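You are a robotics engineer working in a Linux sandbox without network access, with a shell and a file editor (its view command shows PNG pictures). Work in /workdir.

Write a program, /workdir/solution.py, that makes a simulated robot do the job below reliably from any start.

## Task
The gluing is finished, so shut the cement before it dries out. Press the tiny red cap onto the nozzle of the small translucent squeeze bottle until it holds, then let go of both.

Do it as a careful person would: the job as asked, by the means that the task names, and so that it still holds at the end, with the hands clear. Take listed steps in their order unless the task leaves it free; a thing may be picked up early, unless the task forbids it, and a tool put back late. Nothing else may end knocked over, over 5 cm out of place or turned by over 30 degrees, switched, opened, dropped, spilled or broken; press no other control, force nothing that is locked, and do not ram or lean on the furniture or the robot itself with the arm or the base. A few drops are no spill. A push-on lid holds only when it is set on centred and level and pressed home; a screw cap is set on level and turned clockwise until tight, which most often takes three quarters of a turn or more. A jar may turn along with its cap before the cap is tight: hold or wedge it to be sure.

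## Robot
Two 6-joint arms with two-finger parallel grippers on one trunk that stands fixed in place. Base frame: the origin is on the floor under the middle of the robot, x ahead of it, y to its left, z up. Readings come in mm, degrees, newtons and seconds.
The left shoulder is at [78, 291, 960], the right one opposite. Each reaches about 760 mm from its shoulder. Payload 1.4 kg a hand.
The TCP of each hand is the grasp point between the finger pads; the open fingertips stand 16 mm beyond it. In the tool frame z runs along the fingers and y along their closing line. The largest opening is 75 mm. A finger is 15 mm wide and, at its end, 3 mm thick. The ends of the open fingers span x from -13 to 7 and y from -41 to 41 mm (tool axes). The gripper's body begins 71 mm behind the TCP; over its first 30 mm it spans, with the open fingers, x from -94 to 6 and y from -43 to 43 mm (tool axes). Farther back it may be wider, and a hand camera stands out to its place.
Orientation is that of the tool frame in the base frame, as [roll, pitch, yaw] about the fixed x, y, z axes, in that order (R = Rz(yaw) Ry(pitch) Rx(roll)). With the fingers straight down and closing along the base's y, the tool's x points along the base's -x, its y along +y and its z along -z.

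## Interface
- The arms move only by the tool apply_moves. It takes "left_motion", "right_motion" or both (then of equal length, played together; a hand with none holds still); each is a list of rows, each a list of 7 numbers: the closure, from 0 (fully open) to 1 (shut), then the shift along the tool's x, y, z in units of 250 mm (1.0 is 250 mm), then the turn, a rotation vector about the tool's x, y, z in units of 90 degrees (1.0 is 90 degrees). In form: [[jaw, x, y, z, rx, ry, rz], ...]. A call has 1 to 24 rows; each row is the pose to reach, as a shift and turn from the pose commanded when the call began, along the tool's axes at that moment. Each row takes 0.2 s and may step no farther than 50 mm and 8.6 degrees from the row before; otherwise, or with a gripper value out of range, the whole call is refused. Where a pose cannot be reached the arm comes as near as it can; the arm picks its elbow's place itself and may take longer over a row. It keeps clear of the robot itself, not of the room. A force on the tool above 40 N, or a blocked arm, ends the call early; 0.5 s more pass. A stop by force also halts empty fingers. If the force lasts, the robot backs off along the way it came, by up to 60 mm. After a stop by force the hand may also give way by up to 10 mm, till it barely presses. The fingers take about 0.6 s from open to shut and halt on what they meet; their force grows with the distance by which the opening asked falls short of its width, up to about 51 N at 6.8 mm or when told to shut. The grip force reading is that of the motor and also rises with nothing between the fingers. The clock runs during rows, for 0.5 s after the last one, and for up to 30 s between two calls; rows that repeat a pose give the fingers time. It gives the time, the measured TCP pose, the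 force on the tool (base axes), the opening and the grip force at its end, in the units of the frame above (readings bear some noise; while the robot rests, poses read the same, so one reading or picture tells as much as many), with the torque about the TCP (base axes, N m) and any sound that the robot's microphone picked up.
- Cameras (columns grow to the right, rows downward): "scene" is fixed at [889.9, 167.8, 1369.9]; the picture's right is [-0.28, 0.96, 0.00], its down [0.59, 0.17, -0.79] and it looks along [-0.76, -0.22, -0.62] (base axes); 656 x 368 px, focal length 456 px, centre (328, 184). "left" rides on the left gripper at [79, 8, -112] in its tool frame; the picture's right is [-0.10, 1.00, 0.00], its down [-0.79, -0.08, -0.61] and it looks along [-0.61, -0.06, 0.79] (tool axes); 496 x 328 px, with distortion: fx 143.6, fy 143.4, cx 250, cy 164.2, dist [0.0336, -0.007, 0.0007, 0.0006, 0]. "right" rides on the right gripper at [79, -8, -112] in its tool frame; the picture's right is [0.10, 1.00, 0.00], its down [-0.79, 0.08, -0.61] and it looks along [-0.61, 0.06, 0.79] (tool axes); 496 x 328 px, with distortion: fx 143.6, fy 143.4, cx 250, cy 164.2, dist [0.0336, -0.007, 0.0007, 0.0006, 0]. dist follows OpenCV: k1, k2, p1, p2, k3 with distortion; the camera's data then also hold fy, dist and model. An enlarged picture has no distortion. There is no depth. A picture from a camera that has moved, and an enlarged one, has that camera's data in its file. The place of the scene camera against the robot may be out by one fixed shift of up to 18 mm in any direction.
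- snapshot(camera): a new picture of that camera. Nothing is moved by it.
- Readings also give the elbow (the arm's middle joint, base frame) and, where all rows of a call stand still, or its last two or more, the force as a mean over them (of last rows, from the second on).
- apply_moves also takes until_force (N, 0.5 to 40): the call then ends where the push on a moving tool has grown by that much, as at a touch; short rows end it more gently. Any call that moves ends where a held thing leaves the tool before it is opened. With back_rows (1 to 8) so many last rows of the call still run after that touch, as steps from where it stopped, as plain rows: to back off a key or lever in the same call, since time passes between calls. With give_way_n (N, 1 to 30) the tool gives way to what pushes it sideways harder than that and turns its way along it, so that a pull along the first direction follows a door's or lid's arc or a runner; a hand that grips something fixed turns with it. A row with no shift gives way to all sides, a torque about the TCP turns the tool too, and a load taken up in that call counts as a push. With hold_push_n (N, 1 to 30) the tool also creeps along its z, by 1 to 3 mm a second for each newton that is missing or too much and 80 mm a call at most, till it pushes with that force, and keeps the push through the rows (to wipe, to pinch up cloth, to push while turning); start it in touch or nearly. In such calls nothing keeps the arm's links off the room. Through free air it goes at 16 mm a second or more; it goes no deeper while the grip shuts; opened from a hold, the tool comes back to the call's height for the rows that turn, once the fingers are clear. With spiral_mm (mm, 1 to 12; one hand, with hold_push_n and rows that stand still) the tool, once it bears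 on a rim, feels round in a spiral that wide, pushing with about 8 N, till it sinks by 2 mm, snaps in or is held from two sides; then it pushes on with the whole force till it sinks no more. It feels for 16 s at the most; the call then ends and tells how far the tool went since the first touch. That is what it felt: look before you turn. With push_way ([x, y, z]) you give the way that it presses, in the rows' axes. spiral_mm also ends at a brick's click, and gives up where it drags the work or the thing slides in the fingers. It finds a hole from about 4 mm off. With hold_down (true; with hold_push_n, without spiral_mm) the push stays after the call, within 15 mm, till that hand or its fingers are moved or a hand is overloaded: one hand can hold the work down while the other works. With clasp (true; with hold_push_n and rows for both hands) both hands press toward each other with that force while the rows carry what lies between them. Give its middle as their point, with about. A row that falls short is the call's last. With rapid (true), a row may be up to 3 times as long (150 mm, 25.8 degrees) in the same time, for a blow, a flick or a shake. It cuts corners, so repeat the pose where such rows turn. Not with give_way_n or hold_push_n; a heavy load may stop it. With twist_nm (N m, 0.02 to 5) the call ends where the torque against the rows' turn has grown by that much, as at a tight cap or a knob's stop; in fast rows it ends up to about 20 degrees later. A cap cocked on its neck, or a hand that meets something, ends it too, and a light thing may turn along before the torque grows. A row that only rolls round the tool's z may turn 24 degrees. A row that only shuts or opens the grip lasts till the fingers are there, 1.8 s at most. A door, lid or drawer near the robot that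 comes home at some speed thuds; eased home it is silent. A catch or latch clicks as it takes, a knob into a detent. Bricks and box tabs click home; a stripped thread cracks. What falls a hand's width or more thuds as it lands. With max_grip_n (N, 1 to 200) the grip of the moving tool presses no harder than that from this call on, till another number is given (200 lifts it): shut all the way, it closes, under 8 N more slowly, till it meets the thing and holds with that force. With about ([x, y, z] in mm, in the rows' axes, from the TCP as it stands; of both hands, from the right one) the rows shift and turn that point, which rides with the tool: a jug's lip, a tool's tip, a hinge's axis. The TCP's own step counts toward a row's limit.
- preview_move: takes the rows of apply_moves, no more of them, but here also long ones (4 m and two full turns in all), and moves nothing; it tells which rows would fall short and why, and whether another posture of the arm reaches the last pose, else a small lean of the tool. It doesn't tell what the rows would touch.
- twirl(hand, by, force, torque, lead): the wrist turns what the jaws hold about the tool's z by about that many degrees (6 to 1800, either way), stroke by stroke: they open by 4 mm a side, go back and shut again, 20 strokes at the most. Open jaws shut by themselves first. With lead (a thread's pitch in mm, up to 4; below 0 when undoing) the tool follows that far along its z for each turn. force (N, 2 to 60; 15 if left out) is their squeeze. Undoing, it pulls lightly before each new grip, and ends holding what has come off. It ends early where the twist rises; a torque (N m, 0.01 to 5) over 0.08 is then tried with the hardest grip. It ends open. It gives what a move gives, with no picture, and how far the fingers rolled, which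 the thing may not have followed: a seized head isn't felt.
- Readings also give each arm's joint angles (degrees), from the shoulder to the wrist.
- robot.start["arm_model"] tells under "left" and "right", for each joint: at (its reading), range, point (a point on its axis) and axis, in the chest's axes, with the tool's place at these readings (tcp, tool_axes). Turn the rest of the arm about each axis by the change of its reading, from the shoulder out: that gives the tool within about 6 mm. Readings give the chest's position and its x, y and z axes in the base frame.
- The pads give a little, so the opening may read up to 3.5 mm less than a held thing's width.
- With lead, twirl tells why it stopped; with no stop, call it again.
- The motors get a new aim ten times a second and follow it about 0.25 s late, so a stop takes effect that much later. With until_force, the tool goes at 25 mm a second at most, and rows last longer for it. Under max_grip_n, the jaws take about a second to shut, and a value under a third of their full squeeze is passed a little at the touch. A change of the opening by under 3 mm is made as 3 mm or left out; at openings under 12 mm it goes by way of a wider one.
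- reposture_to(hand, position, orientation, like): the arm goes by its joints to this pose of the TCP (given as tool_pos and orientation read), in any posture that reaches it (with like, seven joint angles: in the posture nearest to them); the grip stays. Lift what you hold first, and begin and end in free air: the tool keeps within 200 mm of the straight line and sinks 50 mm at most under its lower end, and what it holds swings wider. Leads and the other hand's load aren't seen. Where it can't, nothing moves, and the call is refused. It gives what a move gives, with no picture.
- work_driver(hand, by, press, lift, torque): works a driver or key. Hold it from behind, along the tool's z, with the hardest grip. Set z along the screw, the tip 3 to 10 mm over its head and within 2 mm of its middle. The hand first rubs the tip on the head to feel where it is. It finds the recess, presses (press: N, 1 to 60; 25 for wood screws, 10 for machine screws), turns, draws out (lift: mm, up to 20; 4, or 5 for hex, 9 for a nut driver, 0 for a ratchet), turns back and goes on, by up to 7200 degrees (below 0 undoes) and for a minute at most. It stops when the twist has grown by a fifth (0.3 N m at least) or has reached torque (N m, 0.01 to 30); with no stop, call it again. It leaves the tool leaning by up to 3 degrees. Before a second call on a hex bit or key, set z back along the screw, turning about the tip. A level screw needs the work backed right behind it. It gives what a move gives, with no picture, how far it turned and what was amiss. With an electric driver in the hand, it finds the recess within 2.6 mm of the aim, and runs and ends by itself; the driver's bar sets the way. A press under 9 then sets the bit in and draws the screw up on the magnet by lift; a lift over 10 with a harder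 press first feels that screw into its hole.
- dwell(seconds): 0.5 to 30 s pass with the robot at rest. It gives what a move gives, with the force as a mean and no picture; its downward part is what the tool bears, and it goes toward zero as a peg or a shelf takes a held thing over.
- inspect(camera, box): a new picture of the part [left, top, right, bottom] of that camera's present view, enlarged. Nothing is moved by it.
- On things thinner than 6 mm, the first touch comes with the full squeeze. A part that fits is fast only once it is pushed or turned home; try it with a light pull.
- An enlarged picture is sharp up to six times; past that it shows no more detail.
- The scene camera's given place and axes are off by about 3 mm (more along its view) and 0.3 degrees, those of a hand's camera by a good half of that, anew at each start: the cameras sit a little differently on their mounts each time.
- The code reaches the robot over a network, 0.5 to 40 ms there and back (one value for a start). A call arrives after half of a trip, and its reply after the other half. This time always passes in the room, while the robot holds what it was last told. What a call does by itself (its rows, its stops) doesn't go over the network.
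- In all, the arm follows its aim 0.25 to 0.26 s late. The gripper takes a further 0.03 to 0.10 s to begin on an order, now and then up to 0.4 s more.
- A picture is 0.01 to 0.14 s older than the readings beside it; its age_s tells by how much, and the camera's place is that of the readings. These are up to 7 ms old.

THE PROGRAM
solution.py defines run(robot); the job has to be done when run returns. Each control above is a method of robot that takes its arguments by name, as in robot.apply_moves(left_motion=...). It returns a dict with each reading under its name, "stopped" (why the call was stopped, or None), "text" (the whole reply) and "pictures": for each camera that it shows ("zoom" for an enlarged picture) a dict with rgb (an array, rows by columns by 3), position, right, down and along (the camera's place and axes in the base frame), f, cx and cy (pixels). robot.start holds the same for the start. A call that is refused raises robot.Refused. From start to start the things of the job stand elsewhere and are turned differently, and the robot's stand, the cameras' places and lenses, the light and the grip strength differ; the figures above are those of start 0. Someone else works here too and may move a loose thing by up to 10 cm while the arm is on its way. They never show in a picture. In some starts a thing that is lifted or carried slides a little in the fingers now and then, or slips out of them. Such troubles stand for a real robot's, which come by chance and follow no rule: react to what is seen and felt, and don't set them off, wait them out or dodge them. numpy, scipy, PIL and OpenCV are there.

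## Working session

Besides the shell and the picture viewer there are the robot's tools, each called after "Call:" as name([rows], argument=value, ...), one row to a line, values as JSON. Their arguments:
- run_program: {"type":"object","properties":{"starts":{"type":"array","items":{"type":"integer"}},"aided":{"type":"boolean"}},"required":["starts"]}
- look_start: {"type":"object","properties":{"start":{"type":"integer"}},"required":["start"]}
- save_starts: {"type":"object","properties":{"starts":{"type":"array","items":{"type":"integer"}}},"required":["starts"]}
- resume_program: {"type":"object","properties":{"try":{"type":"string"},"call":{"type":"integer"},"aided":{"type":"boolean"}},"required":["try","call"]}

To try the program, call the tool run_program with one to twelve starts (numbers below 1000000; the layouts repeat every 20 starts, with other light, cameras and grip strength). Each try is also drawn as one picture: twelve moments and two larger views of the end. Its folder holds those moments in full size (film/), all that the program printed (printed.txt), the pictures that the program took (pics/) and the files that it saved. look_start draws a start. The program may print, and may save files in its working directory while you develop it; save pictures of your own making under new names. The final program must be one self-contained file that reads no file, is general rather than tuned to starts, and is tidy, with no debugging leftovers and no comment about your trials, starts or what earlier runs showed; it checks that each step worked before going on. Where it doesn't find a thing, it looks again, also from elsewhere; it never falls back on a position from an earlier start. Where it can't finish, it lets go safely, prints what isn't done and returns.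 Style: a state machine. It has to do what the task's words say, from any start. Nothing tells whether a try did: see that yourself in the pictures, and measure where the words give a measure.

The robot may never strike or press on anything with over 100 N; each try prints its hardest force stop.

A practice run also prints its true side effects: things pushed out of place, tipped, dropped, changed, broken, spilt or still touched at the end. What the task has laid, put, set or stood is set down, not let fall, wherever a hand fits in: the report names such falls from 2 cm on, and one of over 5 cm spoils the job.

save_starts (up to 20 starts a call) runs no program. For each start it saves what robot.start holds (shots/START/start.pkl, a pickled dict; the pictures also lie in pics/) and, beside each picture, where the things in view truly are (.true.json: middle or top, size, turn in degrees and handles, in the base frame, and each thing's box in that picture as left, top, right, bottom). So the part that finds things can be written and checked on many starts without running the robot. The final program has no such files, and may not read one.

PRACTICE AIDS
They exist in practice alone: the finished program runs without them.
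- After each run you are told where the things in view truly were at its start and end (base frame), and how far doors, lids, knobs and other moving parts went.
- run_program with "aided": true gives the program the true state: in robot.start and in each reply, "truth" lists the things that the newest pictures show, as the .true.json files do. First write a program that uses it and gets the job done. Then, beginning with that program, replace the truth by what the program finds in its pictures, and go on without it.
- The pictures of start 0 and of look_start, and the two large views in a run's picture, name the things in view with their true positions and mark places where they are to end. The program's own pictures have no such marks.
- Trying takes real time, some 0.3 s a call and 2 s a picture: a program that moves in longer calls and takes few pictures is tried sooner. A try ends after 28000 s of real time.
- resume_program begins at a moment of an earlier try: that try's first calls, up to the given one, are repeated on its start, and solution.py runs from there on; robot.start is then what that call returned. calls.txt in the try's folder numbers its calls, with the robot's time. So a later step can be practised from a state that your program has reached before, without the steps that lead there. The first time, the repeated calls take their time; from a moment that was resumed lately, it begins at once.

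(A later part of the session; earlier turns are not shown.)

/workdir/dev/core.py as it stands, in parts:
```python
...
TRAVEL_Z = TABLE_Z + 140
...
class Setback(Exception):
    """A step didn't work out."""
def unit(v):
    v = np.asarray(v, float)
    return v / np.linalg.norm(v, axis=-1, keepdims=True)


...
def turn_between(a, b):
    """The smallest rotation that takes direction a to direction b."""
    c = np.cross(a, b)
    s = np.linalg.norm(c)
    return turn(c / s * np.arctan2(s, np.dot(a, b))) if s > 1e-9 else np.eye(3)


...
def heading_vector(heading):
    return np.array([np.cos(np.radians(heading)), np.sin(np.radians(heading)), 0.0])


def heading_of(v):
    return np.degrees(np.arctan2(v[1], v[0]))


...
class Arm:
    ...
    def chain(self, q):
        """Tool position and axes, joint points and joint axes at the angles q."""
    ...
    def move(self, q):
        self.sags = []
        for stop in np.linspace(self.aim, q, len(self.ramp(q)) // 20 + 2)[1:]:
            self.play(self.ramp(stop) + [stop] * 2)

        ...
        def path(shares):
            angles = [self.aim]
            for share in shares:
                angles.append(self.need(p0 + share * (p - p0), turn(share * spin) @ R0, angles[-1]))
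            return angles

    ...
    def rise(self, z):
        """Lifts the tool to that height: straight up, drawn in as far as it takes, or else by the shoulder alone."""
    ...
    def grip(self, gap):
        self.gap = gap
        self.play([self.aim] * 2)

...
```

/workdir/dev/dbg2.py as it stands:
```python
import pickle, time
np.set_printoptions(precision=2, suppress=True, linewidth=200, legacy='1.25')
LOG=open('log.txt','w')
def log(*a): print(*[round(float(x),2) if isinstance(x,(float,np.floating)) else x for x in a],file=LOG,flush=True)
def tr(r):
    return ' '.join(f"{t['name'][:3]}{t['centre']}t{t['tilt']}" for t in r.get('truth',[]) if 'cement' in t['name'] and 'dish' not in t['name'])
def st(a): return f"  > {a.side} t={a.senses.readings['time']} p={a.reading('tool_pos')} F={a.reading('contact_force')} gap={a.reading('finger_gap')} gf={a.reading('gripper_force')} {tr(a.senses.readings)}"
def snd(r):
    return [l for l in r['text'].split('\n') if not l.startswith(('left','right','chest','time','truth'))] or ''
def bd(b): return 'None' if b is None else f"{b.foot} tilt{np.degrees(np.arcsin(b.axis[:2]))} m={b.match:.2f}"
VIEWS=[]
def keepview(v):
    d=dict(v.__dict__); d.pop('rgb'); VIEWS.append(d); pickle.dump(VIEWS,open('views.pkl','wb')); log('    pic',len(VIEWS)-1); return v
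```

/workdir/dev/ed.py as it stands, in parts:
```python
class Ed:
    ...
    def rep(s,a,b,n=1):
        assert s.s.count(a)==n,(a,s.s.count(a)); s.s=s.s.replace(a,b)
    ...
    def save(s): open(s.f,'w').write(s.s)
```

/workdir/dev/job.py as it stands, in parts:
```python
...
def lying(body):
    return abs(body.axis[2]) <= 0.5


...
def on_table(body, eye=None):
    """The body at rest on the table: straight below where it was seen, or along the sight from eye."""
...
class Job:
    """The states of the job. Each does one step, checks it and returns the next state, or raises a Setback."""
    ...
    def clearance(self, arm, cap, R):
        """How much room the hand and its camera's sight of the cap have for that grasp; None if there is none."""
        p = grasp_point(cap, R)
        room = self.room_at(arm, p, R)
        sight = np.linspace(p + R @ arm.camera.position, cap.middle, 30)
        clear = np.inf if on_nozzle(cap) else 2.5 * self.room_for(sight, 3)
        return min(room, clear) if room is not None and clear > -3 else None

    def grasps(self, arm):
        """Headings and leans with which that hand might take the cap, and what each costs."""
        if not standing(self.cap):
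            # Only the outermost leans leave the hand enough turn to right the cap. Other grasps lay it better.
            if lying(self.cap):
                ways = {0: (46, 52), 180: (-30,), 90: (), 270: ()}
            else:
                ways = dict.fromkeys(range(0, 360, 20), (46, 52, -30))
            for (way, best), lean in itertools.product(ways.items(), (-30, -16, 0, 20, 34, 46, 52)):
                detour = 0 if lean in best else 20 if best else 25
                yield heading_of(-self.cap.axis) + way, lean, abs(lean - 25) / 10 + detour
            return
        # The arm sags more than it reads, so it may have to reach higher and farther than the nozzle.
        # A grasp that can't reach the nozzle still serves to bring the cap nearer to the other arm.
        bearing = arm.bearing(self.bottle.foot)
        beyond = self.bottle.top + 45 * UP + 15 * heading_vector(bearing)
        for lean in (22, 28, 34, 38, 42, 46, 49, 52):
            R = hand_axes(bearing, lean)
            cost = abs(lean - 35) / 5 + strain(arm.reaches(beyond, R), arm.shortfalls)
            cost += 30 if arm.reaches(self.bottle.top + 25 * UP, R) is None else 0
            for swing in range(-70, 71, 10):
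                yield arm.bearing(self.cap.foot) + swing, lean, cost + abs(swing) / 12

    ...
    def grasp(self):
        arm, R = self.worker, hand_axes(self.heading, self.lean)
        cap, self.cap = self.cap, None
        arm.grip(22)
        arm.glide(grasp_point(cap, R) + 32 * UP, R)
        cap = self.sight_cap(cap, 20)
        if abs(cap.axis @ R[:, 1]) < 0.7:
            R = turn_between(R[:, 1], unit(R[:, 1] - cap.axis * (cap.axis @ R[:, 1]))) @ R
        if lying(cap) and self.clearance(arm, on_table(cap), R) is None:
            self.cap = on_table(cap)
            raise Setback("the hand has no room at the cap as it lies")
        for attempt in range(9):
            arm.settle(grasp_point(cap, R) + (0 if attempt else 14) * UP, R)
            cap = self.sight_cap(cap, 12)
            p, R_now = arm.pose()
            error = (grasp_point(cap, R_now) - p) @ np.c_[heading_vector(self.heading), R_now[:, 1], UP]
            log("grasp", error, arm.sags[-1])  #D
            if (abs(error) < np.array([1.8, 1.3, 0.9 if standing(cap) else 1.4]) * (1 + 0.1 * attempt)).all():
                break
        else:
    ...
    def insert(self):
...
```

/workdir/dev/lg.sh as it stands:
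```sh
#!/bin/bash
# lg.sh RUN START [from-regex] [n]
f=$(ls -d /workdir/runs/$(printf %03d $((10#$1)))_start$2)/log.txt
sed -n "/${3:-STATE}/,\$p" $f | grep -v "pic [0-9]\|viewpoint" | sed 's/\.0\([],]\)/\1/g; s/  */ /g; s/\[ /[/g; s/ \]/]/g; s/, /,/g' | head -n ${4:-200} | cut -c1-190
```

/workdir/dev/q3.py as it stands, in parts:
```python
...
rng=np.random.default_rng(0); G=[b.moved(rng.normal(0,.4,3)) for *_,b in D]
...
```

```bash
cd /workdir; sed -n 330,640p dev/core.py
```

```text
    widths = np.maximum(np.array(reach) * view.scale(bottle.middle), 2)
    return fit_silhouette(view, bottle, edge_strength, 0.006, widths, **options)


def bore_contrast(view, tip, axis):
    """For each pixel, how much darker a nozzle's bore there is than its rim: at the least, and in the mean."""
    first = unit(np.cross(axis, [1.0, 0.3, 0.1]))
    spread = np.c_[view.project(tip + first), view.project(tip + np.cross(axis, first))] - view.project(tip)[:, None]
    half = int(np.ceil(2.6 * np.linalg.norm(spread, axis=1).max())) + 1
    fine = (np.arange((2 * half + 1) * 4) + 0.5) / 4 - half - 0.5
    face = np.stack(np.meshgrid(fine, fine), -1) @ np.linalg.pinv(spread).T
    radius, angle = np.linalg.norm(face, axis=-1), np.arctan2(face[..., 1], face[..., 0])
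    bright = view.brightness()

    def mean_over(mask):
        kernel = cv2.resize(mask.astype(np.float32), (2 * half + 1,) * 2, interpolation=cv2.INTER_AREA)
        return cv2.filter2D(bright, -1, kernel / max(kernel.sum(), 1e-6))

    bore = mean_over(radius < 1.25)
    rim = [mean_over((radius > 1.6) & (radius < 2.3) & (np.cos(angle - k * np.pi / 3) > 0.866)) for k in range(6)]
    return np.min(rim, 0) - bore, np.mean(rim, 0) - bore


def find_bore(view, tip, axis, within):
    """The pixel of the nozzle's bore, no farther than within mm from where tip shows, and its contrast."""
    least, mean = bore_contrast(view, tip, axis)
    grid = np.stack(np.meshgrid(*map(np.arange, view.size)), -1)
    near = np.linalg.norm(grid - view.project(tip), axis=-1) < within * view.scale(tip)
    score = np.where(near & view.shows(grid, 4), least + mean, -1.0)
    peak = np.array(np.unravel_index(score.argmax(), score.shape))[::-1]
    close = np.linalg.norm(grid - peak, axis=-1) < 1.2 * view.scale(tip) + 1
    weight = np.maximum(mean - 0.7 * mean[peak[1], peak[0]], 0) * close + 1e-9 * close
    return (grid * weight[..., None]).sum((0, 1)) / weight.sum(), score.max() / 2


def spot_bottles(view, around, within, step):
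    """Places on the table where a bluish body of the bottle's shape stands, the best first."""
    ticks = np.arange(-within, within + 0.1, step)
    feet = around + np.stack(np.meshgrid(ticks, ticks, [0]), -1)[:, :, 0]
    near = unit((view.position - feet) * [1, 1, 0])
    across = np.cross(UP, near)
    blur = max(0.6, 1.2 * view.scale(around))
    blue = cv2.GaussianBlur(view.blueness(), (0, 0), blur)
    bright = cv2.GaussianBlur(view.brightness(), (0, 0), blur)

    def at(image, ahead, aside, up):
        return sample(image, view.project(feet + ahead * near + aside * across + up * UP))

    pairs = [((0, 16 * s, z), (0, 26 * s, z)) for s in (1, -1) for z in (6, 18, 30, 42)]
    pairs += [((15 * c, 15 * s, 2), (27 * c, 27 * s, 0)) for c, s in ((1, 0), (0.7, 0.7), (0.7, -0.7))]
    rim = np.mean([np.clip((at(blue, *a) - at(blue, *b)) / 0.06, -1, 1) for a, b in pairs], 0)
    collar = np.clip((at(bright, 0, 0, 67) - at(bright, 15, 0, 20)) / 0.2, -1, 1)
    score = np.where(view.shows(view.project(feet + 30 * UP)) & (view.depth(feet) > 50), 0.75 * rim + 0.25 * collar, -1)
    score = cv2.GaussianBlur(score, (0, 0), 2.0 / step)
    peaks = (score == cv2.dilate(score, np.ones((int(15 / step) * 2 + 1,) * 2))) & (score > 0.3)
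    order = np.argsort(-score[peaks])
    return list(zip(feet[peaks][order], score[peaks][order]))


def shift_grid(reach, step):
    ticks = np.arange(-reach, reach + 0.1, step)
    return np.stack(np.meshgrid(ticks, ticks), -1).reshape(-1, 1, 2)


def spot_outline(view, body, within, rough=False):
    """The body shifted across the view, by up to within mm, to where the picture's edges best run along its outline.

    A rough guess is also tried nearer and farther, and rolled about the line of sight."""
    scale, tensor = view.scale(body.middle), 0
    for channel in (view.brightness(), 2 * view.blueness()):
        down, right = np.gradient(cv2.GaussianBlur(channel, (0, 0), max(0.8, 0.4 * scale)) * scale)
        tensor = tensor + np.stack([right ** 2 - down ** 2, 2 * right * down, right ** 2 + down ** 2], -1)
    tensor = cv2.GaussianBlur(tensor, (0, 0), 0.6 * scale)
    direction = tensor[..., :2] / (tensor[..., 2:] + 0.012 ** 2)
    shifts = shift_grid(within * scale, min(1, within / 15) * scale)
    sight, spots = body.middle - view.position, []
    steps = round(within / np.linalg.norm(sight) / 0.06) if rough else 0
    for farther, roll in itertools.product(0.06 * np.arange(-steps, steps + 1), (-0.07, 0, 0.07) if rough else (0,)):
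        axis = turn(unit(sight) * roll) @ body.axis
        trial = Body(body.profile, body.middle + farther * sight - axis * body.profile[-1, 1] / 2, axis)
        pixels, across = trial.outline(view, 2.5 * scale)[3:]
        wanted = np.c_[across[:, 0] ** 2 - across[:, 1] ** 2, 2 * across.prod(1)]
        shown = view.shows(pixels + shifts)
        score = ((sample(direction, pixels + shifts) * wanted).sum(-1) * shown).sum(1)
        score /= np.maximum(shown.sum(1), max(view.shows(pixels).sum(), 20))
        spots.append(trial.shifted(view, shifts[score.argmax(), 0], score.max()))
    return max(spots, key=lambda spot: spot.match)


def spot_held_cap(view, cap, within):
    """The cap shifted across the view, by up to within mm, to where the outline of its free part best encloses red."""
    heights, pixels, across = cap.outline(view, spacing=3.0)[2:]
    use = heights < FREE_HEIGHT
    scale = view.scale(cap.middle)
    red = cv2.GaussianBlur(view.redness(), (0, 0), 0.8)
    shifts = shift_grid(within * scale, 1.0)
    step = max(1.2, 0.35 * scale) * across[use]
    inner, outer = (sample(red, pixels[use] + shifts + s * step) for s in (-1, 1))
    score = (np.clip((inner - outer) / 0.5, 0, 1) * (inner > 0.4) - np.clip((outer - 0.45) / 0.3, 0, 1)).mean(1)
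    return cap.shifted(view, shifts[score.argmax(), 0], score.max())


def spot_tray(view):
    """The outline, at the height of its rim, of the yellow tray; None if it doesn't show."""
    yellow = ((view.blueness() < -0.6) & (abs(view.redness()) < 0.3)).astype(np.uint8)
    patches = cv2.findContours(yellow, cv2.RETR_EXTERNAL, cv2.CHAIN_APPROX_SIMPLE)[0]
    rims = [view.at_height(patch[:, 0], TABLE_Z + RIM_HEIGHT)[:, :2].astype(np.float32) for patch in patches]
    hulls = [hull for hull in map(cv2.convexHull, rims) if 60 ** 2 < cv2.contourArea(hull) < 320 ** 2]
    return max(hulls, key=cv2.contourArea, default=None)


def spot_fingers(view, p, R):
    """How far the open fingertips truly show from where they should, in the tool's axes; None if unclear."""
    bright = cv2.GaussianBlur(view.brightness(), (0, 0), 0.8)
    share = np.linspace(0.05, 0.95, 10)[:, None, None]
    edge = (FINGER[:-1] + share * np.diff(FINGER, axis=0)).transpose(1, 0, 2)
    shifts = shift_grid(7 * view.scale(p), 0.15 * view.scale(p))
    rows, moved = [], []
    for mirror in (1, -1):
        pixels = view.project(p + (edge * [1, mirror, 1]) @ R.T)
        across = np.repeat(unit((pixels[:, -1] - pixels[:, 0]) @ [[0, mirror], [-mirror, 0]]), len(share), axis=0)
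        inner, outer = (sample(bright, pixels.reshape(-1, 2) + shifts + s * across) for s in (-1.2, 1.2))
        score = np.tanh((outer - inner) / 0.6).mean(1)
        if score.max() < 0.2:
            return None
        tip = p + R @ (CORNER + [0, mirror * OPENING / 2, 0])
        rows.append((view.project(tip + R.T) - view.project(tip)).T)
        moved.append(np.average(shifts[:, 0], axis=0, weights=np.maximum(score - 0.85 * score.max(), 0)))
    offset, misfit = np.linalg.lstsq(np.vstack(rows), np.concatenate(moved), rcond=None)[:2]
    return offset if misfit[0] < view.scale(p) ** 2 and np.linalg.norm(offset) < 8 else None


class Senses:
    """The latest readings of both arms, and whether a snap has been heard."""

    def __init__(self, start):
        self.readings, self.snap = start, False

    def note(self, reply):
        self.readings = reply
        self.snap |= any(line.startswith("heard") and "snap" in line for line in reply["text"].splitlines())
        return reply


class Arm:
    """One arm, with its kinematics and the pose last commanded."""

    def __init__(self, robot, senses, side):
        self.robot, self.senses, self.side = robot, senses, side
        model = robot.start["arm_model"][side]
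        self.joints = [i for i, axis in enumerate(model["axis"]) if np.linalg.norm(axis) > 0.5]
        chest, chest_axes = np.array(robot.start["chest position"]), np.array(robot.start["chest axes"])
        self.home = np.array(model["at"])[self.joints]
        self.limits = np.array(model["range"])[self.joints]
        self.points = np.array(model["point"])[self.joints] @ chest_axes + chest
        self.axes = unit(np.array(model["axis"])[self.joints] @ chest_axes)
        self.tcp = np.array(model["tcp"]) @ chest_axes + chest
        self.tool = Rotation.from_matrix((np.array(model["tool_axes"]) @ chest_axes).T).as_matrix()
        self.aim, self.gap, self.sags, self.shortfalls = self.home.copy(), OPENING, [], 0
        self.camera = Camera(robot, side, self)

    def reading(self, name):
        return np.array(self.senses.readings[f"{self.side}_{name}"], float)

    def pose(self):
        R = Rotation.from_euler("xyz", self.reading("orientation"), degrees=True).as_matrix()
        return self.reading("tool_pos"), R

    def angles(self):
        read = self.reading("joint angles")[self.joints]
        solved = self.solve(*self.pose(), read, margin=-5)
        return read if solved is None else solved

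    def chain(self, q):
        """Tool position and axes, joint points and joint axes at the angles q."""
        R, t, points, axes = np.eye(3), np.zeros(3), [], []
        for point, axis, step in zip(self.points, self.axes, turn(self.axes * np.radians(q - self.home)[:, None])):
            points.append(R @ point + t)
            axes.append(R @ axis)
            R, t = R @ step, t + R @ (point - step @ point)
        return R @ self.tcp + t, R @ self.tool, np.array(points), np.array(axes)

    def solve(self, p, R, seed=None, margin=2.0):
        """Joint angles for a tool pose, or None if it is out of reach."""
        q = np.array(self.aim if seed is None else seed, float)
        for _ in range(40):
            at, axes, points, joint_axes = self.chain(q)
            error = np.r_[p - at, 200 * Rotation.from_matrix(R @ axes.T).as_rotvec()]
            if np.linalg.norm(error) < 0.03:
                return q
            J = np.vstack([np.cross(joint_axes, at - points).T, 200 * joint_axes.T])
            step = np.degrees(np.linalg.solve(J.T @ J + 20 * np.eye(6), J.T @ error))
            new = np.clip(q + step * min(1, 20 / abs(step).max()), *(self.limits + [margin, -margin]).T)
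            if abs(new - q).max() < 1e-3:
                break
            q = new
        return None

    def bearing(self, point):
        return heading_of(point - self.points[0])

    def balls(self, q):
        """Centres and radii of balls that cover the arm and its hand at the angles q."""
        p, R, points, _ = self.chain(q)
        links = np.vstack([np.linspace(a, b, 6) for a, b in zip(points[1:-1], points[2:])])
        return np.vstack([links, p + HAND[:, :3] @ R.T]), np.r_[np.full(len(links), 45.0), HAND[:, 3]]

    def play(self, path, **options):
        """Runs through a list of joint angles, one row each."""
        for first in range(0, len(path), 24):
            part = path[first:first + 24]
            p0, R0 = self.chain(self.aim)[:2]
            rows = []
            for q in part:
                p, R = self.chain(q)[:2]
                rotation = Rotation.from_matrix(R0.T @ R).as_rotvec(degrees=True)
                rows.append([float(v) for v in (1 - self.gap / OPENING, *(R0.T @ (p - p0) / 250), *(rotation / 90))])
            reply = self.senses.note(self.robot.apply_moves(**{self.side + "_motion": rows}, **options))
            self.aim = np.array(part[-1])
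            log(st(self), snd(reply), [l for l in reply["text"].splitlines() if "out of reach" in l] or "")  #D
            if reply["stopped"] or "out of reach" in reply["text"]:
                self.hold_still()
                raise Setback(f"the {self.side} arm stopped short")

    def hold_still(self):
        """Makes the pose that the arm has got to the commanded one."""
        self.aim = self.angles()
        p, orientation, like = (self.reading(name).tolist() for name in ("tool_pos", "orientation", "joint angles"))
        self.senses.note(self.robot.reposture_to(hand=self.side, position=p, orientation=orientation, like=like))
        log("still", st(self))  #D

    def rows_for(self, path):
        """How many rows it takes to go along a path of joint angles without setting the soft arm swinging."""
        poses = [self.chain(q)[:2] for q in path]
        steps = [max(np.linalg.norm(b[0] - a[0]) / 40, Rotation.from_matrix(a[1].T @ b[1]).magnitude() / 0.12)
                 for a, b in zip(poses, poses[1:])]
        return max(*steps, abs(np.diff(path, axis=0)).max() / 4.5) * len(steps) * np.pi / 2

    def ramp(self, q, pace=1.0):
        """Rows that go straight by the joints to the angles q."""
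        rows = self.rows_for(np.linspace(self.aim, q, 9)) / pace
        return [self.aim + share * (q - self.aim) for share in eased(rows)]

    def need(self, p, R, seed=None, least_bend=-np.inf):
        q = self.solve(p, R, seed)
        if q is None or q[2] < least_bend:
            self.shortfalls += 1
            raise Setback(f"a pose is out of the {self.side} arm's reach")
        return q

    def move(self, q):
        self.sags = []
        for stop in np.linspace(self.aim, q, len(self.ramp(q)) // 20 + 2)[1:]:
            self.play(self.ramp(stop) + [stop] * 2)

    def glide(self, p, R, least_rows=0):
        """Moves the tool along a straight line."""
        p0, R0 = self.chain(self.aim)[:2]
        spin = Rotation.from_matrix(R @ R0.T).as_rotvec()

        def path(shares):
            angles = [self.aim]
            for share in shares:
                angles.append(self.need(p0 + share * (p - p0), turn(share * spin) @ R0, angles[-1]))
            return angles

        self.sags = []
        rows = max(1.3 * self.rows_for(path(np.linspace(0.1, 1, 10))), least_rows)
        self.play(path(eased(rows) + [1, 1])[1:])

    def rise(self, z):
        """Lifts the tool to that height: straight up, drawn in as far as it takes, or else by the shoulder alone."""
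        p, R = self.chain(self.aim)[:2]
        if p[2] > z - 1:
            return
        for slant in (0, 0.1, 0.2, 0.35, 0.5):
            way = np.linspace(p, p + (z - p[2]) * (UP - slant * heading_vector(self.bearing(p))), 8)
            if self.reaches(way[-1], R) is not None and all(self.solve(at, R) is not None for at in way):
                self.glide(way[-1], R)
                return
        lifts = [self.aim - degrees * SHOULDER for degrees in range(1, 45)]
        self.move(next((q for q in lifts if self.chain(q)[0][2] > z), lifts[-1]))

    def reaches(self, p, R):
        """Joint angles for a pose that leaves every joint some play, else None."""
        seed = np.array([self.bearing(p), 55, 60, 40, 90, 0])
        q = self.solve(p, R, seed, margin=5.0)
        return q if q is not None and q[2] > LEAST_BEND else None

    def settle(self, p, R):
        """Comes to rest at a pose with every joint arriving from the same side, allowing for the sag seen there."""
        p = p + (np.mean(self.sags[-4:], axis=0) if self.sags else 0)
        q = self.need(p, R, least_bend=LEAST_BEND)
        near = q - TRAIL
        self.play(self.ramp(near + DETOUR, 0.5) + [near + DETOUR * k for k in (1, 0.7, 0.4, 0.15, 0, 0)] + [q, q])
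        self.sags.append(p - self.pose()[0])
        log("   elbow", q[2], self.angles()[2])  #D

    def grip(self, gap):
        self.gap = gap
        self.play([self.aim] * 2)

    def pinch(self):
        """Shuts the fingers on a thin thing. The first touch has the full squeeze, which can only then be eased."""
        self.gap = 0
        for force in (200, HOLD_FORCE):
            self.play([self.aim] * 3, max_grip_n=force)
```

```bash
cd /workdir; cat dev/x13.py; echo ------; cat dev/x10.py; echo ------; cat dev/mc2.py; echo -----; cat dev/build.py
```

```text
_carry=Job.carry; _grasps=Job.grasps
def carry(self):
    if not hasattr(self,'dropped'):
        self.dropped=True
        a=self.worker; rng=np.random.default_rng(int(a.robot.start['pictures']['scene']['rgb'].sum())%9973)
        a.rise(TRAVEL_Z-20); p,R=a.chain(a.aim)[:2]
        q=a.aim.copy(); q[5]+=rng.choice([-1,1])*rng.uniform(60,100); q[5]=np.clip(q[5],-110,110); q[4]+=rng.uniform(-30,30); q[3]+=rng.uniform(0,25)
        a.move(q); a.grip(22); log('DROPPED',st(a))
        self.force_ends=rng.random()<.5
        raise Setback('test drop')
    return _carry(self)
def grasps(self,arm):
    for h,l,c in _grasps(self,arm):
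        if getattr(self,'force_ends',0) and len(self.grasps_tried)==1 and lying(self.cap) and abs(heading_vector(h)@self.cap.axis)>.5: c+=40
        yield h,l,c
Job.carry=carry; Job.grasps=grasps
------
_carry=Job.carry
def carry(self):
    if not hasattr(self,'dropped'):
        self.dropped=True
        a=self.worker; rng=np.random.default_rng(int(a.robot.start['right_tool_pos'][0]*10+a.robot.start['left_joint angles'][0]*1000)%9973)
        p,R=self.capping_pose(self.bottle,25,12)
        a.rise(TRAVEL_Z)
        q=a.need(p+(TRAVEL_Z+10-p[2])*(UP-0.5*heading_vector(a.bearing(p))),R)
        path=a.ramp(q); k=int(rng.integers(1,len(path)//2+1))
        a.play(path[:k]); a.gap=22; a.play(path[k:k+8]); log('DROPPED',st(a))
        raise Setback('test drop')
    return _carry(self)
Job.carry=carry
------
import sys,time; sys.path.insert(0,'/workdir/dev')
exec(open('/workdir/dev/core.py').read()); exec(open('/workdir/dev/job.py').read())
np.set_printoptions(precision=0,suppress=True,linewidth=200)
def log(*a): pass
from fake import Fake
L=[((337,43),(573,-49)),((409,-22),(573,-49)),((475,2),(573,-49)),((556,19),(608,-14)),((342,26),(537,-14)),((368,53),(573,-120)),((414,-19),(537,-85)),((419,18),(573,21)),((639,30),(643,-49)),((613,101),(608,-85)),((363,30),(608,-85)),((384,-9),(537,-85)),((466,8),(573,-120)),((513,-103),(573,-120)),((512,-7),(537,-85)),((530,-102),(608,-85)),((523,-14),(537,-85)),((423,38),(573,-49)),((320,127),(537,-14)),((435,-76),(573,-120))]
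rng=np.random.default_rng(int(sys.argv[1])); j=Job(Fake(2))
for n in range(int(sys.argv[2])):
    b,c0=(np.array([*x,750.]) for x in L[rng.integers(20)]); tray=c0+[-104,395,0]
    while 1:
        c=c0+(b-c0)*rng.random()+np.r_[rng.normal(0,50,2),0]
        if np.linalg.norm(c-b)>28: break
    j.bottle=Body(BOTTLE,b); j.first_place=c0
    j.tray=np.array([[tray[:2]+heading_vector(a+3)[:2]*165] for a in (0,90,180,270)],np.float32)
    h=rng.uniform(0,360); j.cap=Body(CAP,c+LYING_HEIGHT*UP,lying_axis(h)); ok={}
    for way in range(0,360,15):
        best=None
        for arm in j.arms:
            for lean in (52,46,34,20,0,-16,-30):
                R=hand_axes(h+way,lean); p=grasp_point(j.cap,R)
                q=arm.reaches(p+12*heading_vector(arm.bearing(p)),R)
                if q is None: continue
                room=j.clearance(arm,j.cap,R)
                if room is not None: best=max(best or -9,room)
                if best and best>10: break
            if best and best>10: break
        if best is not None: ok[way]=best
    f=lambda off:max([v for w,v in ok.items() if abs((w+45)%90-45)<=off],default=-9)
    print(*c[:2].round(),round(np.linalg.norm(c-b)),round(h),*[round(f(o)) for o in (0,15,30,45)],flush=True)
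-----
import sys
final='final' in sys.argv
core=open('/workdir/dev/core.py').read(); job=open('/workdir/dev/job.py').read()
extra=''.join(open(f'/workdir/dev/{a}.py').read() for a in sys.argv[1:] if a!='final')
if final: s=''.join(l for l in (core.rstrip()+'\n\n\n'+job).splitlines(True) if not l.rstrip().endswith('#D'))
else: s=core+'\n'+open('/workdir/dev/dbg2.py').read()+'\n'+job+'\n'+extra
compile(s,'s','exec'); open('/workdir/solution.py','w').write(s); print(s.count('\n'),'lines')
```

```bash
cd /workdir; cp dev/job.py dev/job_v12.py; cp dev/core.py dev/core_v12.py; cat dev/ed.py; python3 - <<'EOF'
import sys; sys.path.insert(0,'dev')
from ed import Ed
e=Ed('dev/job.py')
e.rep('''                ways = {0: (46, 52), 180: (-30,), 90: (), 270: ()}
            else:
                ways = dict.fromkeys(range(0, 360, 20), (46, 52, -30))
            for (way, best), lean in itertools.product(ways.items(), (-30, -16, 0, 20, 34, 46, 52)):
                detour = 0 if lean in best else 20 if best else 25
                yield heading_of(-self.cap.axis) + way, lean, abs(lean - 25) / 10 + detour
''','''                ways, askews = {0: (46, 52), 180: (-30,), 90: (), 270: ()}, (0, -15, 15, -30, 30)
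            else:
                ways, askews = dict.fromkeys(range(0, 360, 20), (46, 52, -30)), (0,)
            for (way, best), askew, lean in itertools.product(ways.items(), askews, (-30, -16, 0, 20, 34, 46, 52)):
                detour = 0 if lean in best else 20 if best else 25
                yield heading_of(-self.cap.axis) + way + askew, lean, abs(lean - 25) / 10 + detour + abs(askew)
''')
e.rep('''        if abs(cap.axis @ R[:, 1]) < 0.7:
            R = turn_between(R[:, 1], unit(R[:, 1] - cap.axis * (cap.axis @ R[:, 1]))) @ R
        if lying(cap) and self.clearance(arm, on_table(cap), R) is None:
            self.cap = on_table(cap)
            raise Setback("the hand has no room at the cap as it lies")
''','''        square = turn_between(R[:, 1], unit(R[:, 1] - cap.axis * (cap.axis @ R[:, 1]))) @ R
        choices = (square, R) if abs(cap.axis @ R[:, 1]) < 0.7 else (R,)
        R = next((R for R in choices if not lying(cap) or self.clearance(arm, on_table(cap), R) is not None), None)
        if R is None:
            self.cap = on_table(cap)
            raise Setback("the hand has no room at the cap as it lies")
''')
e.save()
EOF
bash dev/lg.sh 63 355 "SETBACK" 12 | cut -c1-220 | head -60
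```

```text
class Ed:
    def __init__(s,f): s.f=f; s.s=open(f).read()
    def rep(s,a,b,n=1):
        assert s.s.count(a)==n,(a,s.s.count(a)); s.s=s.s.replace(a,b)
    def between(s,a,b,new):
        i=s.s.index(a); j=s.s.index(b,i); s.s=s.s[:i]+new+s.s[j:]
    def save(s): open(s.f,'w').write(s.s)
SETBACK the right arm stopped short 
STATE recover
STATE release
 > right t=48.9 p=[513.2 -114.3 895.5] F=[-0.1 -0.2 1.2] gap=22.1 gf=0.1 squ[530,-102,791]t0 red[565,-62,754]t96 
STATE verify
STATE survey
 > right t=53.2 p=[262.7 -299.2 998.2] F=[2.7 -0.1 0.4] gap=22.1 gf=0.1 squ[530,-102,791]t0 
 bottle scene 0.86 [522.64 -112.63 754.9] tilt[-0.09 0.23] m=0.84
 bore 1.01 [0.02 0.88]
 bottle scene 0.86 [522.02 -112.12 753.66] tilt[-0.44 0.47] m=0.87
 bore 0.82 [0.02 1.08]
 cap scene [562.39 -71.55 766.03] tilt[-3.15 -84.33] m=0.98
```

```bash
cd /workdir; f=$(ls -d runs/063_*355*); grep -E "SETBACK|^plan|^STATE (plan|grasp|approach)" $f/log.txt | cut -c1-160 | head -40
```

```text
STATE plan
plan [ 2.46  0.   30.9  28.  ]
STATE approach
STATE grasp
SETBACK the right arm stopped short 
STATE plan
plan [ 30.64   1.   266.84  52.  ]
STATE approach
STATE grasp
SETBACK a pose is out of the left arm's reach 
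STATE plan
plan [ 45.72   1.   266.98  52.  ]
STATE approach
STATE grasp
SETBACK a pose is out of the left arm's reach 
STATE plan
plan [ 61.49   1.   266.83  52.  ]
STATE approach
STATE grasp
SETBACK a pose is out of the left arm's reach 
STATE plan
plan [ 77.54   1.   266.71  52.  ]
STATE approach
STATE grasp
SETBACK a pose is out of the left arm's reach 
STATE plan
plan [ 91.74   1.   266.92  52.  ]
STATE approach
STATE grasp
SETBACK a pose is out of the left arm's reach 
STATE plan
plan [108.15   1.   266.78  52.  ]
STATE approach
STATE grasp
SETBACK a pose is out of the left arm's reach 
STATE plan
plan [121.87   1.   266.98  52.  ]
STATE approach
STATE grasp
SETBACK a pose is out of the left arm's reach 
```

```bash
cd /workdir; f=$(ls -d runs/063_*355*); echo $f; head -40 $f/calls.txt | cut -c1-120; python3 dev/build.py
```

```text
runs/063_start355
1 4.1 s apply_moves
2 6.1 s apply_moves
3 6.1 s snapshot
4 6.2 s inspect
5 6.6 s inspect
6 7.1 s inspect
7 7.2 s inspect
8 11.9 s apply_moves
9 11.9 s inspect
10 15.3 s apply_moves
11 15.3 s inspect
12 15.4 s snapshot
13 15.4 s inspect
14 17.1 s apply_moves
15 20.0 s apply_moves
16 20.1 s inspect
17 22.8 s apply_moves
18 22.9 s inspect
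19 26.0 s apply_moves
20 26.1 s inspect
21 28.6 s apply_moves
22 28.6 s inspect
23 31.2 s apply_moves
24 31.2 s inspect
25 33.8 s apply_moves
26 33.8 s inspect
27 35.2 s apply_moves
28 36.3 s apply_moves
29 37.9 s apply_moves
30 37.9 s inspect
31 41.5 s apply_moves
32 44.5 s apply_moves
33 47.0 s apply_moves
34 47.8 s reposture_to
35 48.9 s apply_moves
36 53.2 s apply_moves
37 53.3 s snapshot
38 53.4 s inspect
39 53.7 s inspect
40 54.2 s inspect
1339 lines
```

Call:
run_program(starts=[355], aided=true)

```text
start 355: the program ran to its end; ended at 90 s after 56 calls; force stops 0; side effects: none; picture: runs/064_start355/film.png
truly, at the start (base frame, mm): squeeze bottle of plastic cement middle [530.0, -102.0, 791.0], turned 80.0 degrees; red cap of the cement bottle middle [608.0, -85.0, 756.0], turned -45.0 degrees; square yellow-rimmed tray middle [504.0, 310.0, 760.0], turned -42.0 degrees
truly, at the end (base frame, mm): squeeze bottle of plastic cement middle [532.0, -101.0, 791.0], turned 80.0 degrees; square yellow-rimmed tray middle [504.0, 310.0, 760.0], turned -42.0 degrees; red cap of the cement bottle middle [532.0, -101.0, 834.0], turned -57.0 degrees; sponge middle [375.0, 658.0, 769.0]
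The cap is pressed onto the bottle.
```

```bash
cd /workdir; cat > dev/x18.py <<'EOF'
_carry=Job.carry; _grasps=Job.grasps
def carry(self):
    if not hasattr(self,'dropped'):
        self.dropped=True
        a=self.worker; rng=np.random.default_rng(int(a.robot.start['pictures']['scene']['rgb'].sum())%9973)
        a.rise(TRAVEL_Z-50); p,R=a.chain(a.aim)[:2]
        q=a.aim.copy(); q[5]+=rng.choice([-1,1])*rng.uniform(60,100); q[5]=np.clip(q[5],-110,110); q[4]+=rng.uniform(-30,30); q[3]+=rng.uniform(0,25)
        a.move(q); a.grip(22); log('DROPPED',st(a))
        self.force_ends=rng.random()<.35; self.force_askew=rng.choice([15,30,30])
        raise Setback('test drop')
    return _carry(self)
def grasps(self,arm):
    for h,l,c in _grasps(self,arm):
        if hasattr(self,'force_askew') and len(self.grasps_tried)==1 and lying(self.cap):
            off=abs((h-heading_of(-self.cap.axis)+45)%90-45)
            if abs(off-self.force_askew)>2: c+=100
            if self.force_ends and abs(heading_vector(h)@self.cap.axis)>.7: c+=40
        yield h,l,c
Job.carry=carry; Job.grasps=grasps
EOF
python3 dev/build.py x18
```

```text
1358 lines
```

Call:
run_program(starts=[560,561,562,563,564,565,566,567,570,571,572,575], aided=true)

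```text
start 560: the program ran to its end; ended at 336 s after 207 calls; force stops 0; side effects: none; picture: runs/065_start560/film.png
truly, at the start (base frame, mm): squeeze bottle of plastic cement middle [337.0, 43.0, 791.0], turned 175.0 degrees; square yellow-rimmed tray middle [469.0, 346.0, 760.0], turned -42.0 degrees; red cap of the cement bottle middle [573.0, -49.0, 756.0], turned -45.0 degrees
truly, at the end (base frame, mm): squeeze bottle of plastic cement middle [338.0, 43.0, 791.0], turned 175.0 degrees; red cap of the cement bottle middle [338.0, 43.0, 834.0], turned 178.0 degrees; square yellow-rimmed tray middle [469.0, 346.0, 760.0], turned -42.0 degrees
Setback in carry: test drop.
Setback in grasp: the cap isn't where it was.
The cap is pressed onto the bottle.

start 561: the program ran to its end; ended at 278 s after 168 calls; force stops 0; side effects: none; picture: runs/065_start561/film.png
truly, at the start (base frame, mm): squeeze bottle of plastic cement middle [409.0, -22.0, 791.0], turned 127.0 degrees; red cap of the cement bottle middle [573.0, -49.0, 756.0], turned -45.0 degrees; square yellow-rimmed tray middle [469.0, 346.0, 760.0], turned -42.0 degrees
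truly, at the end (base frame, mm): squeeze bottle of plastic cement middle [410.0, -22.0, 791.0], turned 127.0 degrees; square yellow-rimmed tray middle [469.0, 346.0, 760.0], turned -42.0 degrees; red cap of the cement bottle middle [410.0, -22.0, 834.0], turned -142.0 degrees
Setback in carry: test drop.
The cap is pressed onto the bottle.

start 562: the program ran to its end; ended at 142 s after 91 calls; force stops 0; side effects: none; picture: runs/065_start562/film.png
truly, at the start (base frame, mm): squeeze bottle of plastic cement middle [475.0, 1.0, 791.0], turned -86.0 degrees; square yellow-rimmed tray middle [469.0, 346.0, 760.0], turned -42.0 degrees
truly, at the end (base frame, mm): squeeze bottle of plastic cement middle [475.0, 2.0, 791.0], turned -86.0 degrees; square yellow-rimmed tray middle [469.0, 346.0, 760.0], turned -42.0 degrees; red cap of the cement bottle middle [475.0, 2.0, 834.0], turned -129.0 degrees
Setback in carry: test drop.
The cap is pressed onto the bottle.

start 563: the program ran to its end; ended at 323 s after 204 calls; force stops 0; side effects: none; picture: runs/065_start563/film.png
truly, at the start (base frame, mm): squeeze bottle of plastic cement middle [556.0, 18.0, 791.0], turned 150.0 degrees; red cap of the cement bottle middle [608.0, -14.0, 756.0], turned -45.0 degrees; square yellow-rimmed tray middle [504.0, 381.0, 760.0], turned -42.0 degrees
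truly, at the end (base frame, mm): squeeze bottle of plastic cement middle [556.0, 18.0, 791.0], turned 150.0 degrees; square yellow-rimmed tray middle [504.0, 381.0, 760.0], turned -42.0 degrees; red cap of the cement bottle middle [556.0, 18.0, 834.0], turned -14.0 degrees
truly, parts that move: thumb key of the lighter slides from 0 (shut) to 5 (open) mm: -0 at the start, -0 to -0 on the way, -0 at the end
Setback in carry: test drop.
Setback in align: the cap doesn't show from the side.
Setback in align: the cap doesn't show from the side.
Setback in insert: the cap doesn't show from the side.
The cap is pressed onto the bottle.

start 564: the program ran to its end; ended at 222 s after 131 calls; force stops 0; side effects: none; picture: runs/065_start564/film.png
truly, at the start (base frame, mm): squeeze bottle of plastic cement middle [342.0, 26.0, 791.0], turned -171.0 degrees; red cap of the cement bottle middle [537.0, -14.0, 756.0], turned -45.0 degrees; square yellow-rimmed tray middle [433.0, 381.0, 760.0], turned -42.0 degrees
truly, at the end (base frame, mm): squeeze bottle of plastic cement middle [343.0, 25.0, 791.0], turned -172.0 degrees; square yellow-rimmed tray middle [433.0, 381.0, 760.0], turned -42.0 degrees; red cap of the cement bottle middle [343.0, 25.0, 834.0], turned 155.0 degrees; small moulding middle [608.0, 185.0, 752.0], turned -45.0 degrees
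Setback in carry: test drop.
The cap is pressed onto the bottle.

start 565: the program ran to its end; ended at 145 s after 97 calls; force stops 0; side effects: none; picture: runs/065_start565/film.png
truly, at the start (base frame, mm): squeeze bottle of plastic cement middle [368.0, 53.0, 791.0], turned -22.0 degrees; square yellow-rimmed tray middle [469.0, 275.0, 760.0], turned -42.0 degrees
truly, at the end (base frame, mm): squeeze bottle of plastic cement middle [369.0, 53.0, 791.0], turned -22.0 degrees; red cap of the cement bottle middle [369.0, 53.0, 834.0], turned 60.0 degrees; square yellow-rimmed tray middle [469.0, 275.0, 760.0], turned -42.0 degrees; sponge middle [339.0, 622.0, 769.0]; mobile phone middle [612.0, 429.0, 754.0], turned 23.0 degrees
Setback in carry: test drop.
The cap is pressed onto the bottle.

start 566: the program ran to its end; ended at 332 s after 215 calls; force stops 0; side effects: none; picture: runs/065_start566/film.png
truly, at the start (base frame, mm): squeeze bottle of plastic cement middle [414.0, -19.0, 791.0], turned -83.0 degrees; red cap of the cement bottle middle [537.0, -85.0, 756.0], turned -45.0 degrees; square yellow-rimmed tray middle [433.0, 311.0, 760.0], turned -42.0 degrees
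truly, at the end (base frame, mm): squeeze bottle of plastic cement middle [414.0, -19.0, 791.0], turned -83.0 degrees; square yellow-rimmed tray middle [433.0, 311.0, 760.0], turned -42.0 degrees; red cap of the cement bottle middle [414.0, -19.0, 834.0], turned -64.0 degrees; mobile phone middle [577.0, 464.0, 754.0], turned 23.0 degrees
truly, parts that move: thumb key of the lighter slides from 0 (shut) to 5 (open) mm: -0 at the start, -0 to -0 on the way, -0 at the end
Setback in carry: test drop.
Setback in approach: the cap rests otherwise than it seemed.
The cap is pressed onto the bottle.

start 567: the program ran to its end; ended at 142 s after 92 calls; force stops 0; side effects: none; picture: runs/065_start567/film.png
truly, at the start (base frame, mm): squeeze bottle of plastic cement middle [419.0, 18.0, 791.0], turned 110.0 degrees; red cap of the cement bottle middle [573.0, 21.0, 756.0], turned -45.0 degrees; square yellow-rimmed tray middle [469.0, 417.0, 760.0], turned -42.0 degrees
truly, at the end (base frame, mm): squeeze bottle of plastic cement middle [420.0, 18.0, 791.0], turned 110.0 degrees; square yellow-rimmed tray middle [469.0, 417.0, 760.0], turned -42.0 degrees; red cap of the cement bottle middle [420.0, 18.0, 834.0], turned 29.0 degrees
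Setback in carry: test drop.
The cap is pressed onto the bottle.

start 570: the program ran to its end; ended at 896 s after 495 calls; force stops 0; side effects: none; picture: runs/065_start570/film.png
truly, at the start (base frame, mm): squeeze bottle of plastic cement middle [363.0, 30.0, 791.0], turned -114.0 degrees; square yellow-rimmed tray middle [504.0, 310.0, 760.0], turned -42.0 degrees; red cap of the cement bottle middle [608.0, -85.0, 756.0], turned -45.0 degrees
truly, at the end (base frame, mm): squeeze bottle of plastic cement middle [363.0, 30.0, 791.0], turned -114.0 degrees; red cap of the cement bottle middle [363.0, 30.0, 834.0], turned 12.0 degrees; square yellow-rimmed tray middle [504.0, 310.0, 760.0], turned -42.0 degrees; sponge middle [375.0, 658.0, 769.0]
Setback in carry: test drop.
Setback in put_down: the right arm stopped short.
Setback in grasp: the hand has no room at the cap as it lies.
Setback in carry: the left arm stopped short.
Setback in grasp: the cap isn't where it was.
Setback in grasp: the cap isn't where it was.
Setback in align: the left arm stopped short.
Setback in put_down: the right arm stopped short.
The cap is pressed onto the bottle.

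start 571: the program ran to its end; ended at 143 s after 90 calls; force stops 0; side effects: none; picture: runs/065_start571/film.png
truly, at the start (base frame, mm): squeeze bottle of plastic cement middle [384.0, -9.0, 791.0], turned 61.0 degrees; square yellow-rimmed tray middle [433.0, 311.0, 760.0], turned -42.0 degrees; red cap of the cement bottle middle [537.0, -85.0, 756.0], turned -45.0 degrees
truly, at the end (base frame, mm): squeeze bottle of plastic cement middle [385.0, -8.0, 791.0], turned 61.0 degrees; square yellow-rimmed tray middle [433.0, 311.0, 760.0], turned -42.0 degrees; red cap of the cement bottle middle [385.0, -8.0, 834.0], turned 40.0 degrees; sponge middle [304.0, 658.0, 769.0]; mobile phone middle [577.0, 464.0, 754.0], turned 23.0 degrees
Setback in carry: test drop.
The cap is pressed onto the bottle.

start 572: the program ran to its end; ended at 215 s after 129 calls; force stops 0; side effects: glue cap tipped; picture: runs/065_start572/film.png
truly, at the start (base frame, mm): squeeze bottle of plastic cement middle [466.0, 8.0, 791.0], turned 62.0 degrees; square yellow-rimmed tray middle [469.0, 275.0, 760.0], turned -42.0 degrees
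truly, at the end (base frame, mm): squeeze bottle of plastic cement middle [466.0, 8.0, 791.0], turned 62.0 degrees; square yellow-rimmed tray middle [469.0, 275.0, 760.0], turned -42.0 degrees; sponge middle [339.0, 622.0, 769.0]; mobile phone middle [612.0, 429.0, 754.0], turned 23.0 degrees
Setback in carry: test drop.
Setback in grasp: the cap isn't where it was.
Setback in put_down: the left arm stopped short.
No grasp is left that would bring the cap to the nozzle.
Not done: the cap isn't pressed onto the bottle.

start 575: the program ran to its end; ended at 249 s after 150 calls; force stops 0; side effects: none; picture: runs/065_start575/film.png
truly, at the start (base frame, mm): squeeze bottle of plastic cement middle [530.0, -102.0, 791.0], turned 80.0 degrees; red cap of the cement bottle middle [608.0, -85.0, 756.0], turned -45.0 degrees; square yellow-rimmed tray middle [504.0, 311.0, 760.0], turned -42.0 degrees
truly, at the end (base frame, mm): squeeze bottle of plastic cement middle [531.0, -102.0, 791.0], turned 80.0 degrees; square yellow-rimmed tray middle [504.0, 311.0, 760.0], turned -42.0 degrees; red cap of the cement bottle middle [531.0, -102.0, 834.0], turned -111.0 degrees; sponge middle [375.0, 658.0, 769.0]
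Setback in carry: test drop.
The cap is pressed onto the bottle.
```

```bash
cd /workdir; for s in 570 572; do echo == $s; grep -E "SETBACK|^plan|^STATE (put_down)|PINCH|landing|DROPPED|^survey" -A0 runs/065_start$s/log.txt | grep -v '^--' | cut -c1-200; done
```

```text
== 570
survey [598.7  -83.34 750.  ] tilt[0. 0.] m=1.00 [349.92  31.76 750.  ] tilt[0. 0.] m=0.91
plan [ 0.2   0.   21.91 34.  ]
PINCH 0 7.0 13.3
DROPPED   > right t=41.4 p=[549.  -36.8 843. ] F=[-4.5 -1.2 -0.7] gap=22.2 gf=0.1 squ[363.0, 30.0, 791.0]t0 red[546.0, -35.0, 754.0]t96
SETBACK test drop 
survey [535.97 -27.42 754.7 ] tilt[  6.09 -80.48] m=0.97 [349.83  31.76 750.  ] tilt[0. 0.] m=0.91
plan [ 40.63   0.   381.14  20.  ]
PINCH 0 12.1 11.8
STATE put_down
landing [494.03 -61.8  767.38] -71.39 tilt 99.87
survey [478.35 -37.41 754.7 ] tilt[-43.22 -45.86] m=1.00 [349.88  31.77 750.  ] tilt[0. 0.] m=0.88
plan [ 2.1   0.   46.34 46.  ]
PINCH 0 7.8 12.9
STATE put_down
landing [474.58 -37.91 765.33] -66.63 tilt 20.37
SETBACK the right arm stopped short 
survey [398.72  29.46 754.7 ] tilt[ 46.44 -42.64] m=0.97 [349.79  31.75 750.  ] tilt[0. 0.] m=0.89
plan [  5.72   0.   316.93 -30.  ]
SETBACK the hand has no room at the cap as it lies 
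survey [410.68  36.14 754.7 ] tilt[ 44.16 -44.92] m=0.96 [349.88  31.76 750.  ] tilt[0. 0.] m=0.89
plan [ 22.15   0.   119.61  46.  ]
PINCH 0 7.4 12.9
STATE put_down
landing [473.75 -37.89 764.63] -66.63 tilt 19.79
survey [460.63 -31.52 750.  ] tilt[0. 0.] m=1.00 [349.83  31.75 750.  ] tilt[0. 0.] m=0.90
plan [  3.87   1.   -59.61  34.  ]
PINCH 0 6.2 12.5
SETBACK the left arm stopped short 
survey [315.63 176.   754.7 ] tilt[  7.72 -79.35] m=0.99 [349.85  31.78 750.  ] tilt[0. 0.] m=0.91
plan [ 22.5    1.   277.78  20.  ]
SETBACK the cap isn't where it was 
survey [315.62 175.99 754.7 ] tilt[  8.02 -79.13] m=1.00 [349.83  31.78 750.  ] tilt[0. 0.] m=0.91
plan [ 24.5    1.   278.08   0.  ]
SETBACK the cap isn't where it was 
survey [315.62 175.99 754.7 ] tilt[  7.74 -79.34] m=1.00 [349.81  31.73 750.  ] tilt[0. 0.] m=0.90
plan [ 26.1   1.   97.8 -16. ]
PINCH 0 8.2 12.1
STATE put_down
landing [469.7  -34.07 767.03] 61.17 tilt 90.99
survey [466.59 -23.29 754.7 ] tilt[-26.3  -62.55] m=1.00 [349.84  31.74 750.  ] tilt[0. 0.] m=0.89
plan [12.1   0.   63.47 46.  ]
PINCH 0 7.4 12.9
STATE put_down
landing [472.15 -38.67 764.35] -66.63 tilt 18.7
survey [462.15 -30.59 750.  ] tilt[0. 0.] m=1.00 [349.79  31.7  750.  ] tilt[0. 0.] m=0.89
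plan [  5.07   1.   -59.42  42.  ]
PINCH 0 7.0 12.7
SETBACK the left arm stopped short 
survey [417.69 -57.84 754.7 ] tilt[ 11.26 -76.53] m=0.94 [349.81  31.76 750.  ] tilt[0. 0.] m=0.91
plan [ 10.5    0.   281.36 -30.  ]
PINCH 0 5.5 13.0
STATE put_down
landing [552.61 -64.37 765.63] 25.64 tilt 22.26
SETBACK the right arm stopped short 
survey [381.53 -51.83 754.7 ] tilt[ 74.24 -13.9 ] m=1.00 [349.84  31.75 750.  ] tilt[0. 0.] m=0.90
plan [ 22.5    0.   345.99   0.  ]
PINCH 0 8.2 12.7
STATE put_down
landing [496.79 -26.98 768.09] 131.53 tilt 95.72
survey [496.17 -28.89 754.7 ] tilt[-47.66  41.41] m=0.97 [349.84  31.74 750.  ] tilt[0. 0.] m=0.89
plan [ 15.95   1.   -41.83  52.  ]
PINCH 0 6.6 12.2
STATE put_down
landing [463.77 -35.62 766.57] -138.83 tilt 12.39
survey [462.99 -30.68 750.  ] tilt[0. 0.] m=1.00 [349.84  31.73 750.  ] tilt[0. 0.] m=0.90
plan [ 5.2   0.   33.76 34.  ]
PINCH 0 7.4 12.3
== 572
survey [ 574.59 -117.73  750.  ] tilt[0. 0.] m=1.00 [465.18  11.36 750.  ] tilt[0. 0.] m=0.88
plan [ 0.2   0.   19.49 34.  ]
PINCH 0 7.0 13.1
DROPPED   > right t=42.8 p=[ 587.2 -195.3  843.3] F=[ 2.9  0.9 -1.3] gap=21.8 gf=0.0 squ[466.0, 8.0, 791.0]t0 red[570.0, -170.0, 754.0]t96
SETBACK test drop 
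survey [ 567.96 -163.69  754.7 ] tilt[ 39.04 -50.02] m=1.00 [465.19  11.33 750.  ] tilt[0. 0.] m=0.89
plan [ 35.5    0.   324.42  20.  ]
SETBACK the cap isn't where it was 
survey [ 568.08 -163.61  754.7 ] tilt[ 39.1  -49.96] m=1.00 [465.19  11.34 750.  ] tilt[0. 0.] m=0.88
plan [ 23.95   0.   309.48  46.  ]
PINCH 0 8.1 13.3
STATE put_down
landing [530.68 -91.28 765.77] 84.06 tilt 98.62
survey [538.41 -86.81 754.7 ] tilt[ 0.98 82.64] m=1.00 [465.2   11.36 750.  ] tilt[0. 0.] m=0.88
plan [  7.05   1.   -90.99  52.  ]
PINCH 0 7.0 13.3
STATE put_down
landing [559.79 -19.94 765.42] 86.58 tilt 9.33
SETBACK the left arm stopped short 
survey [714.01 -27.42 754.7 ] tilt[-46.92  42.15] m=0.93 [465.19  11.34 750.  ] tilt[0. 0.] m=0.89
```

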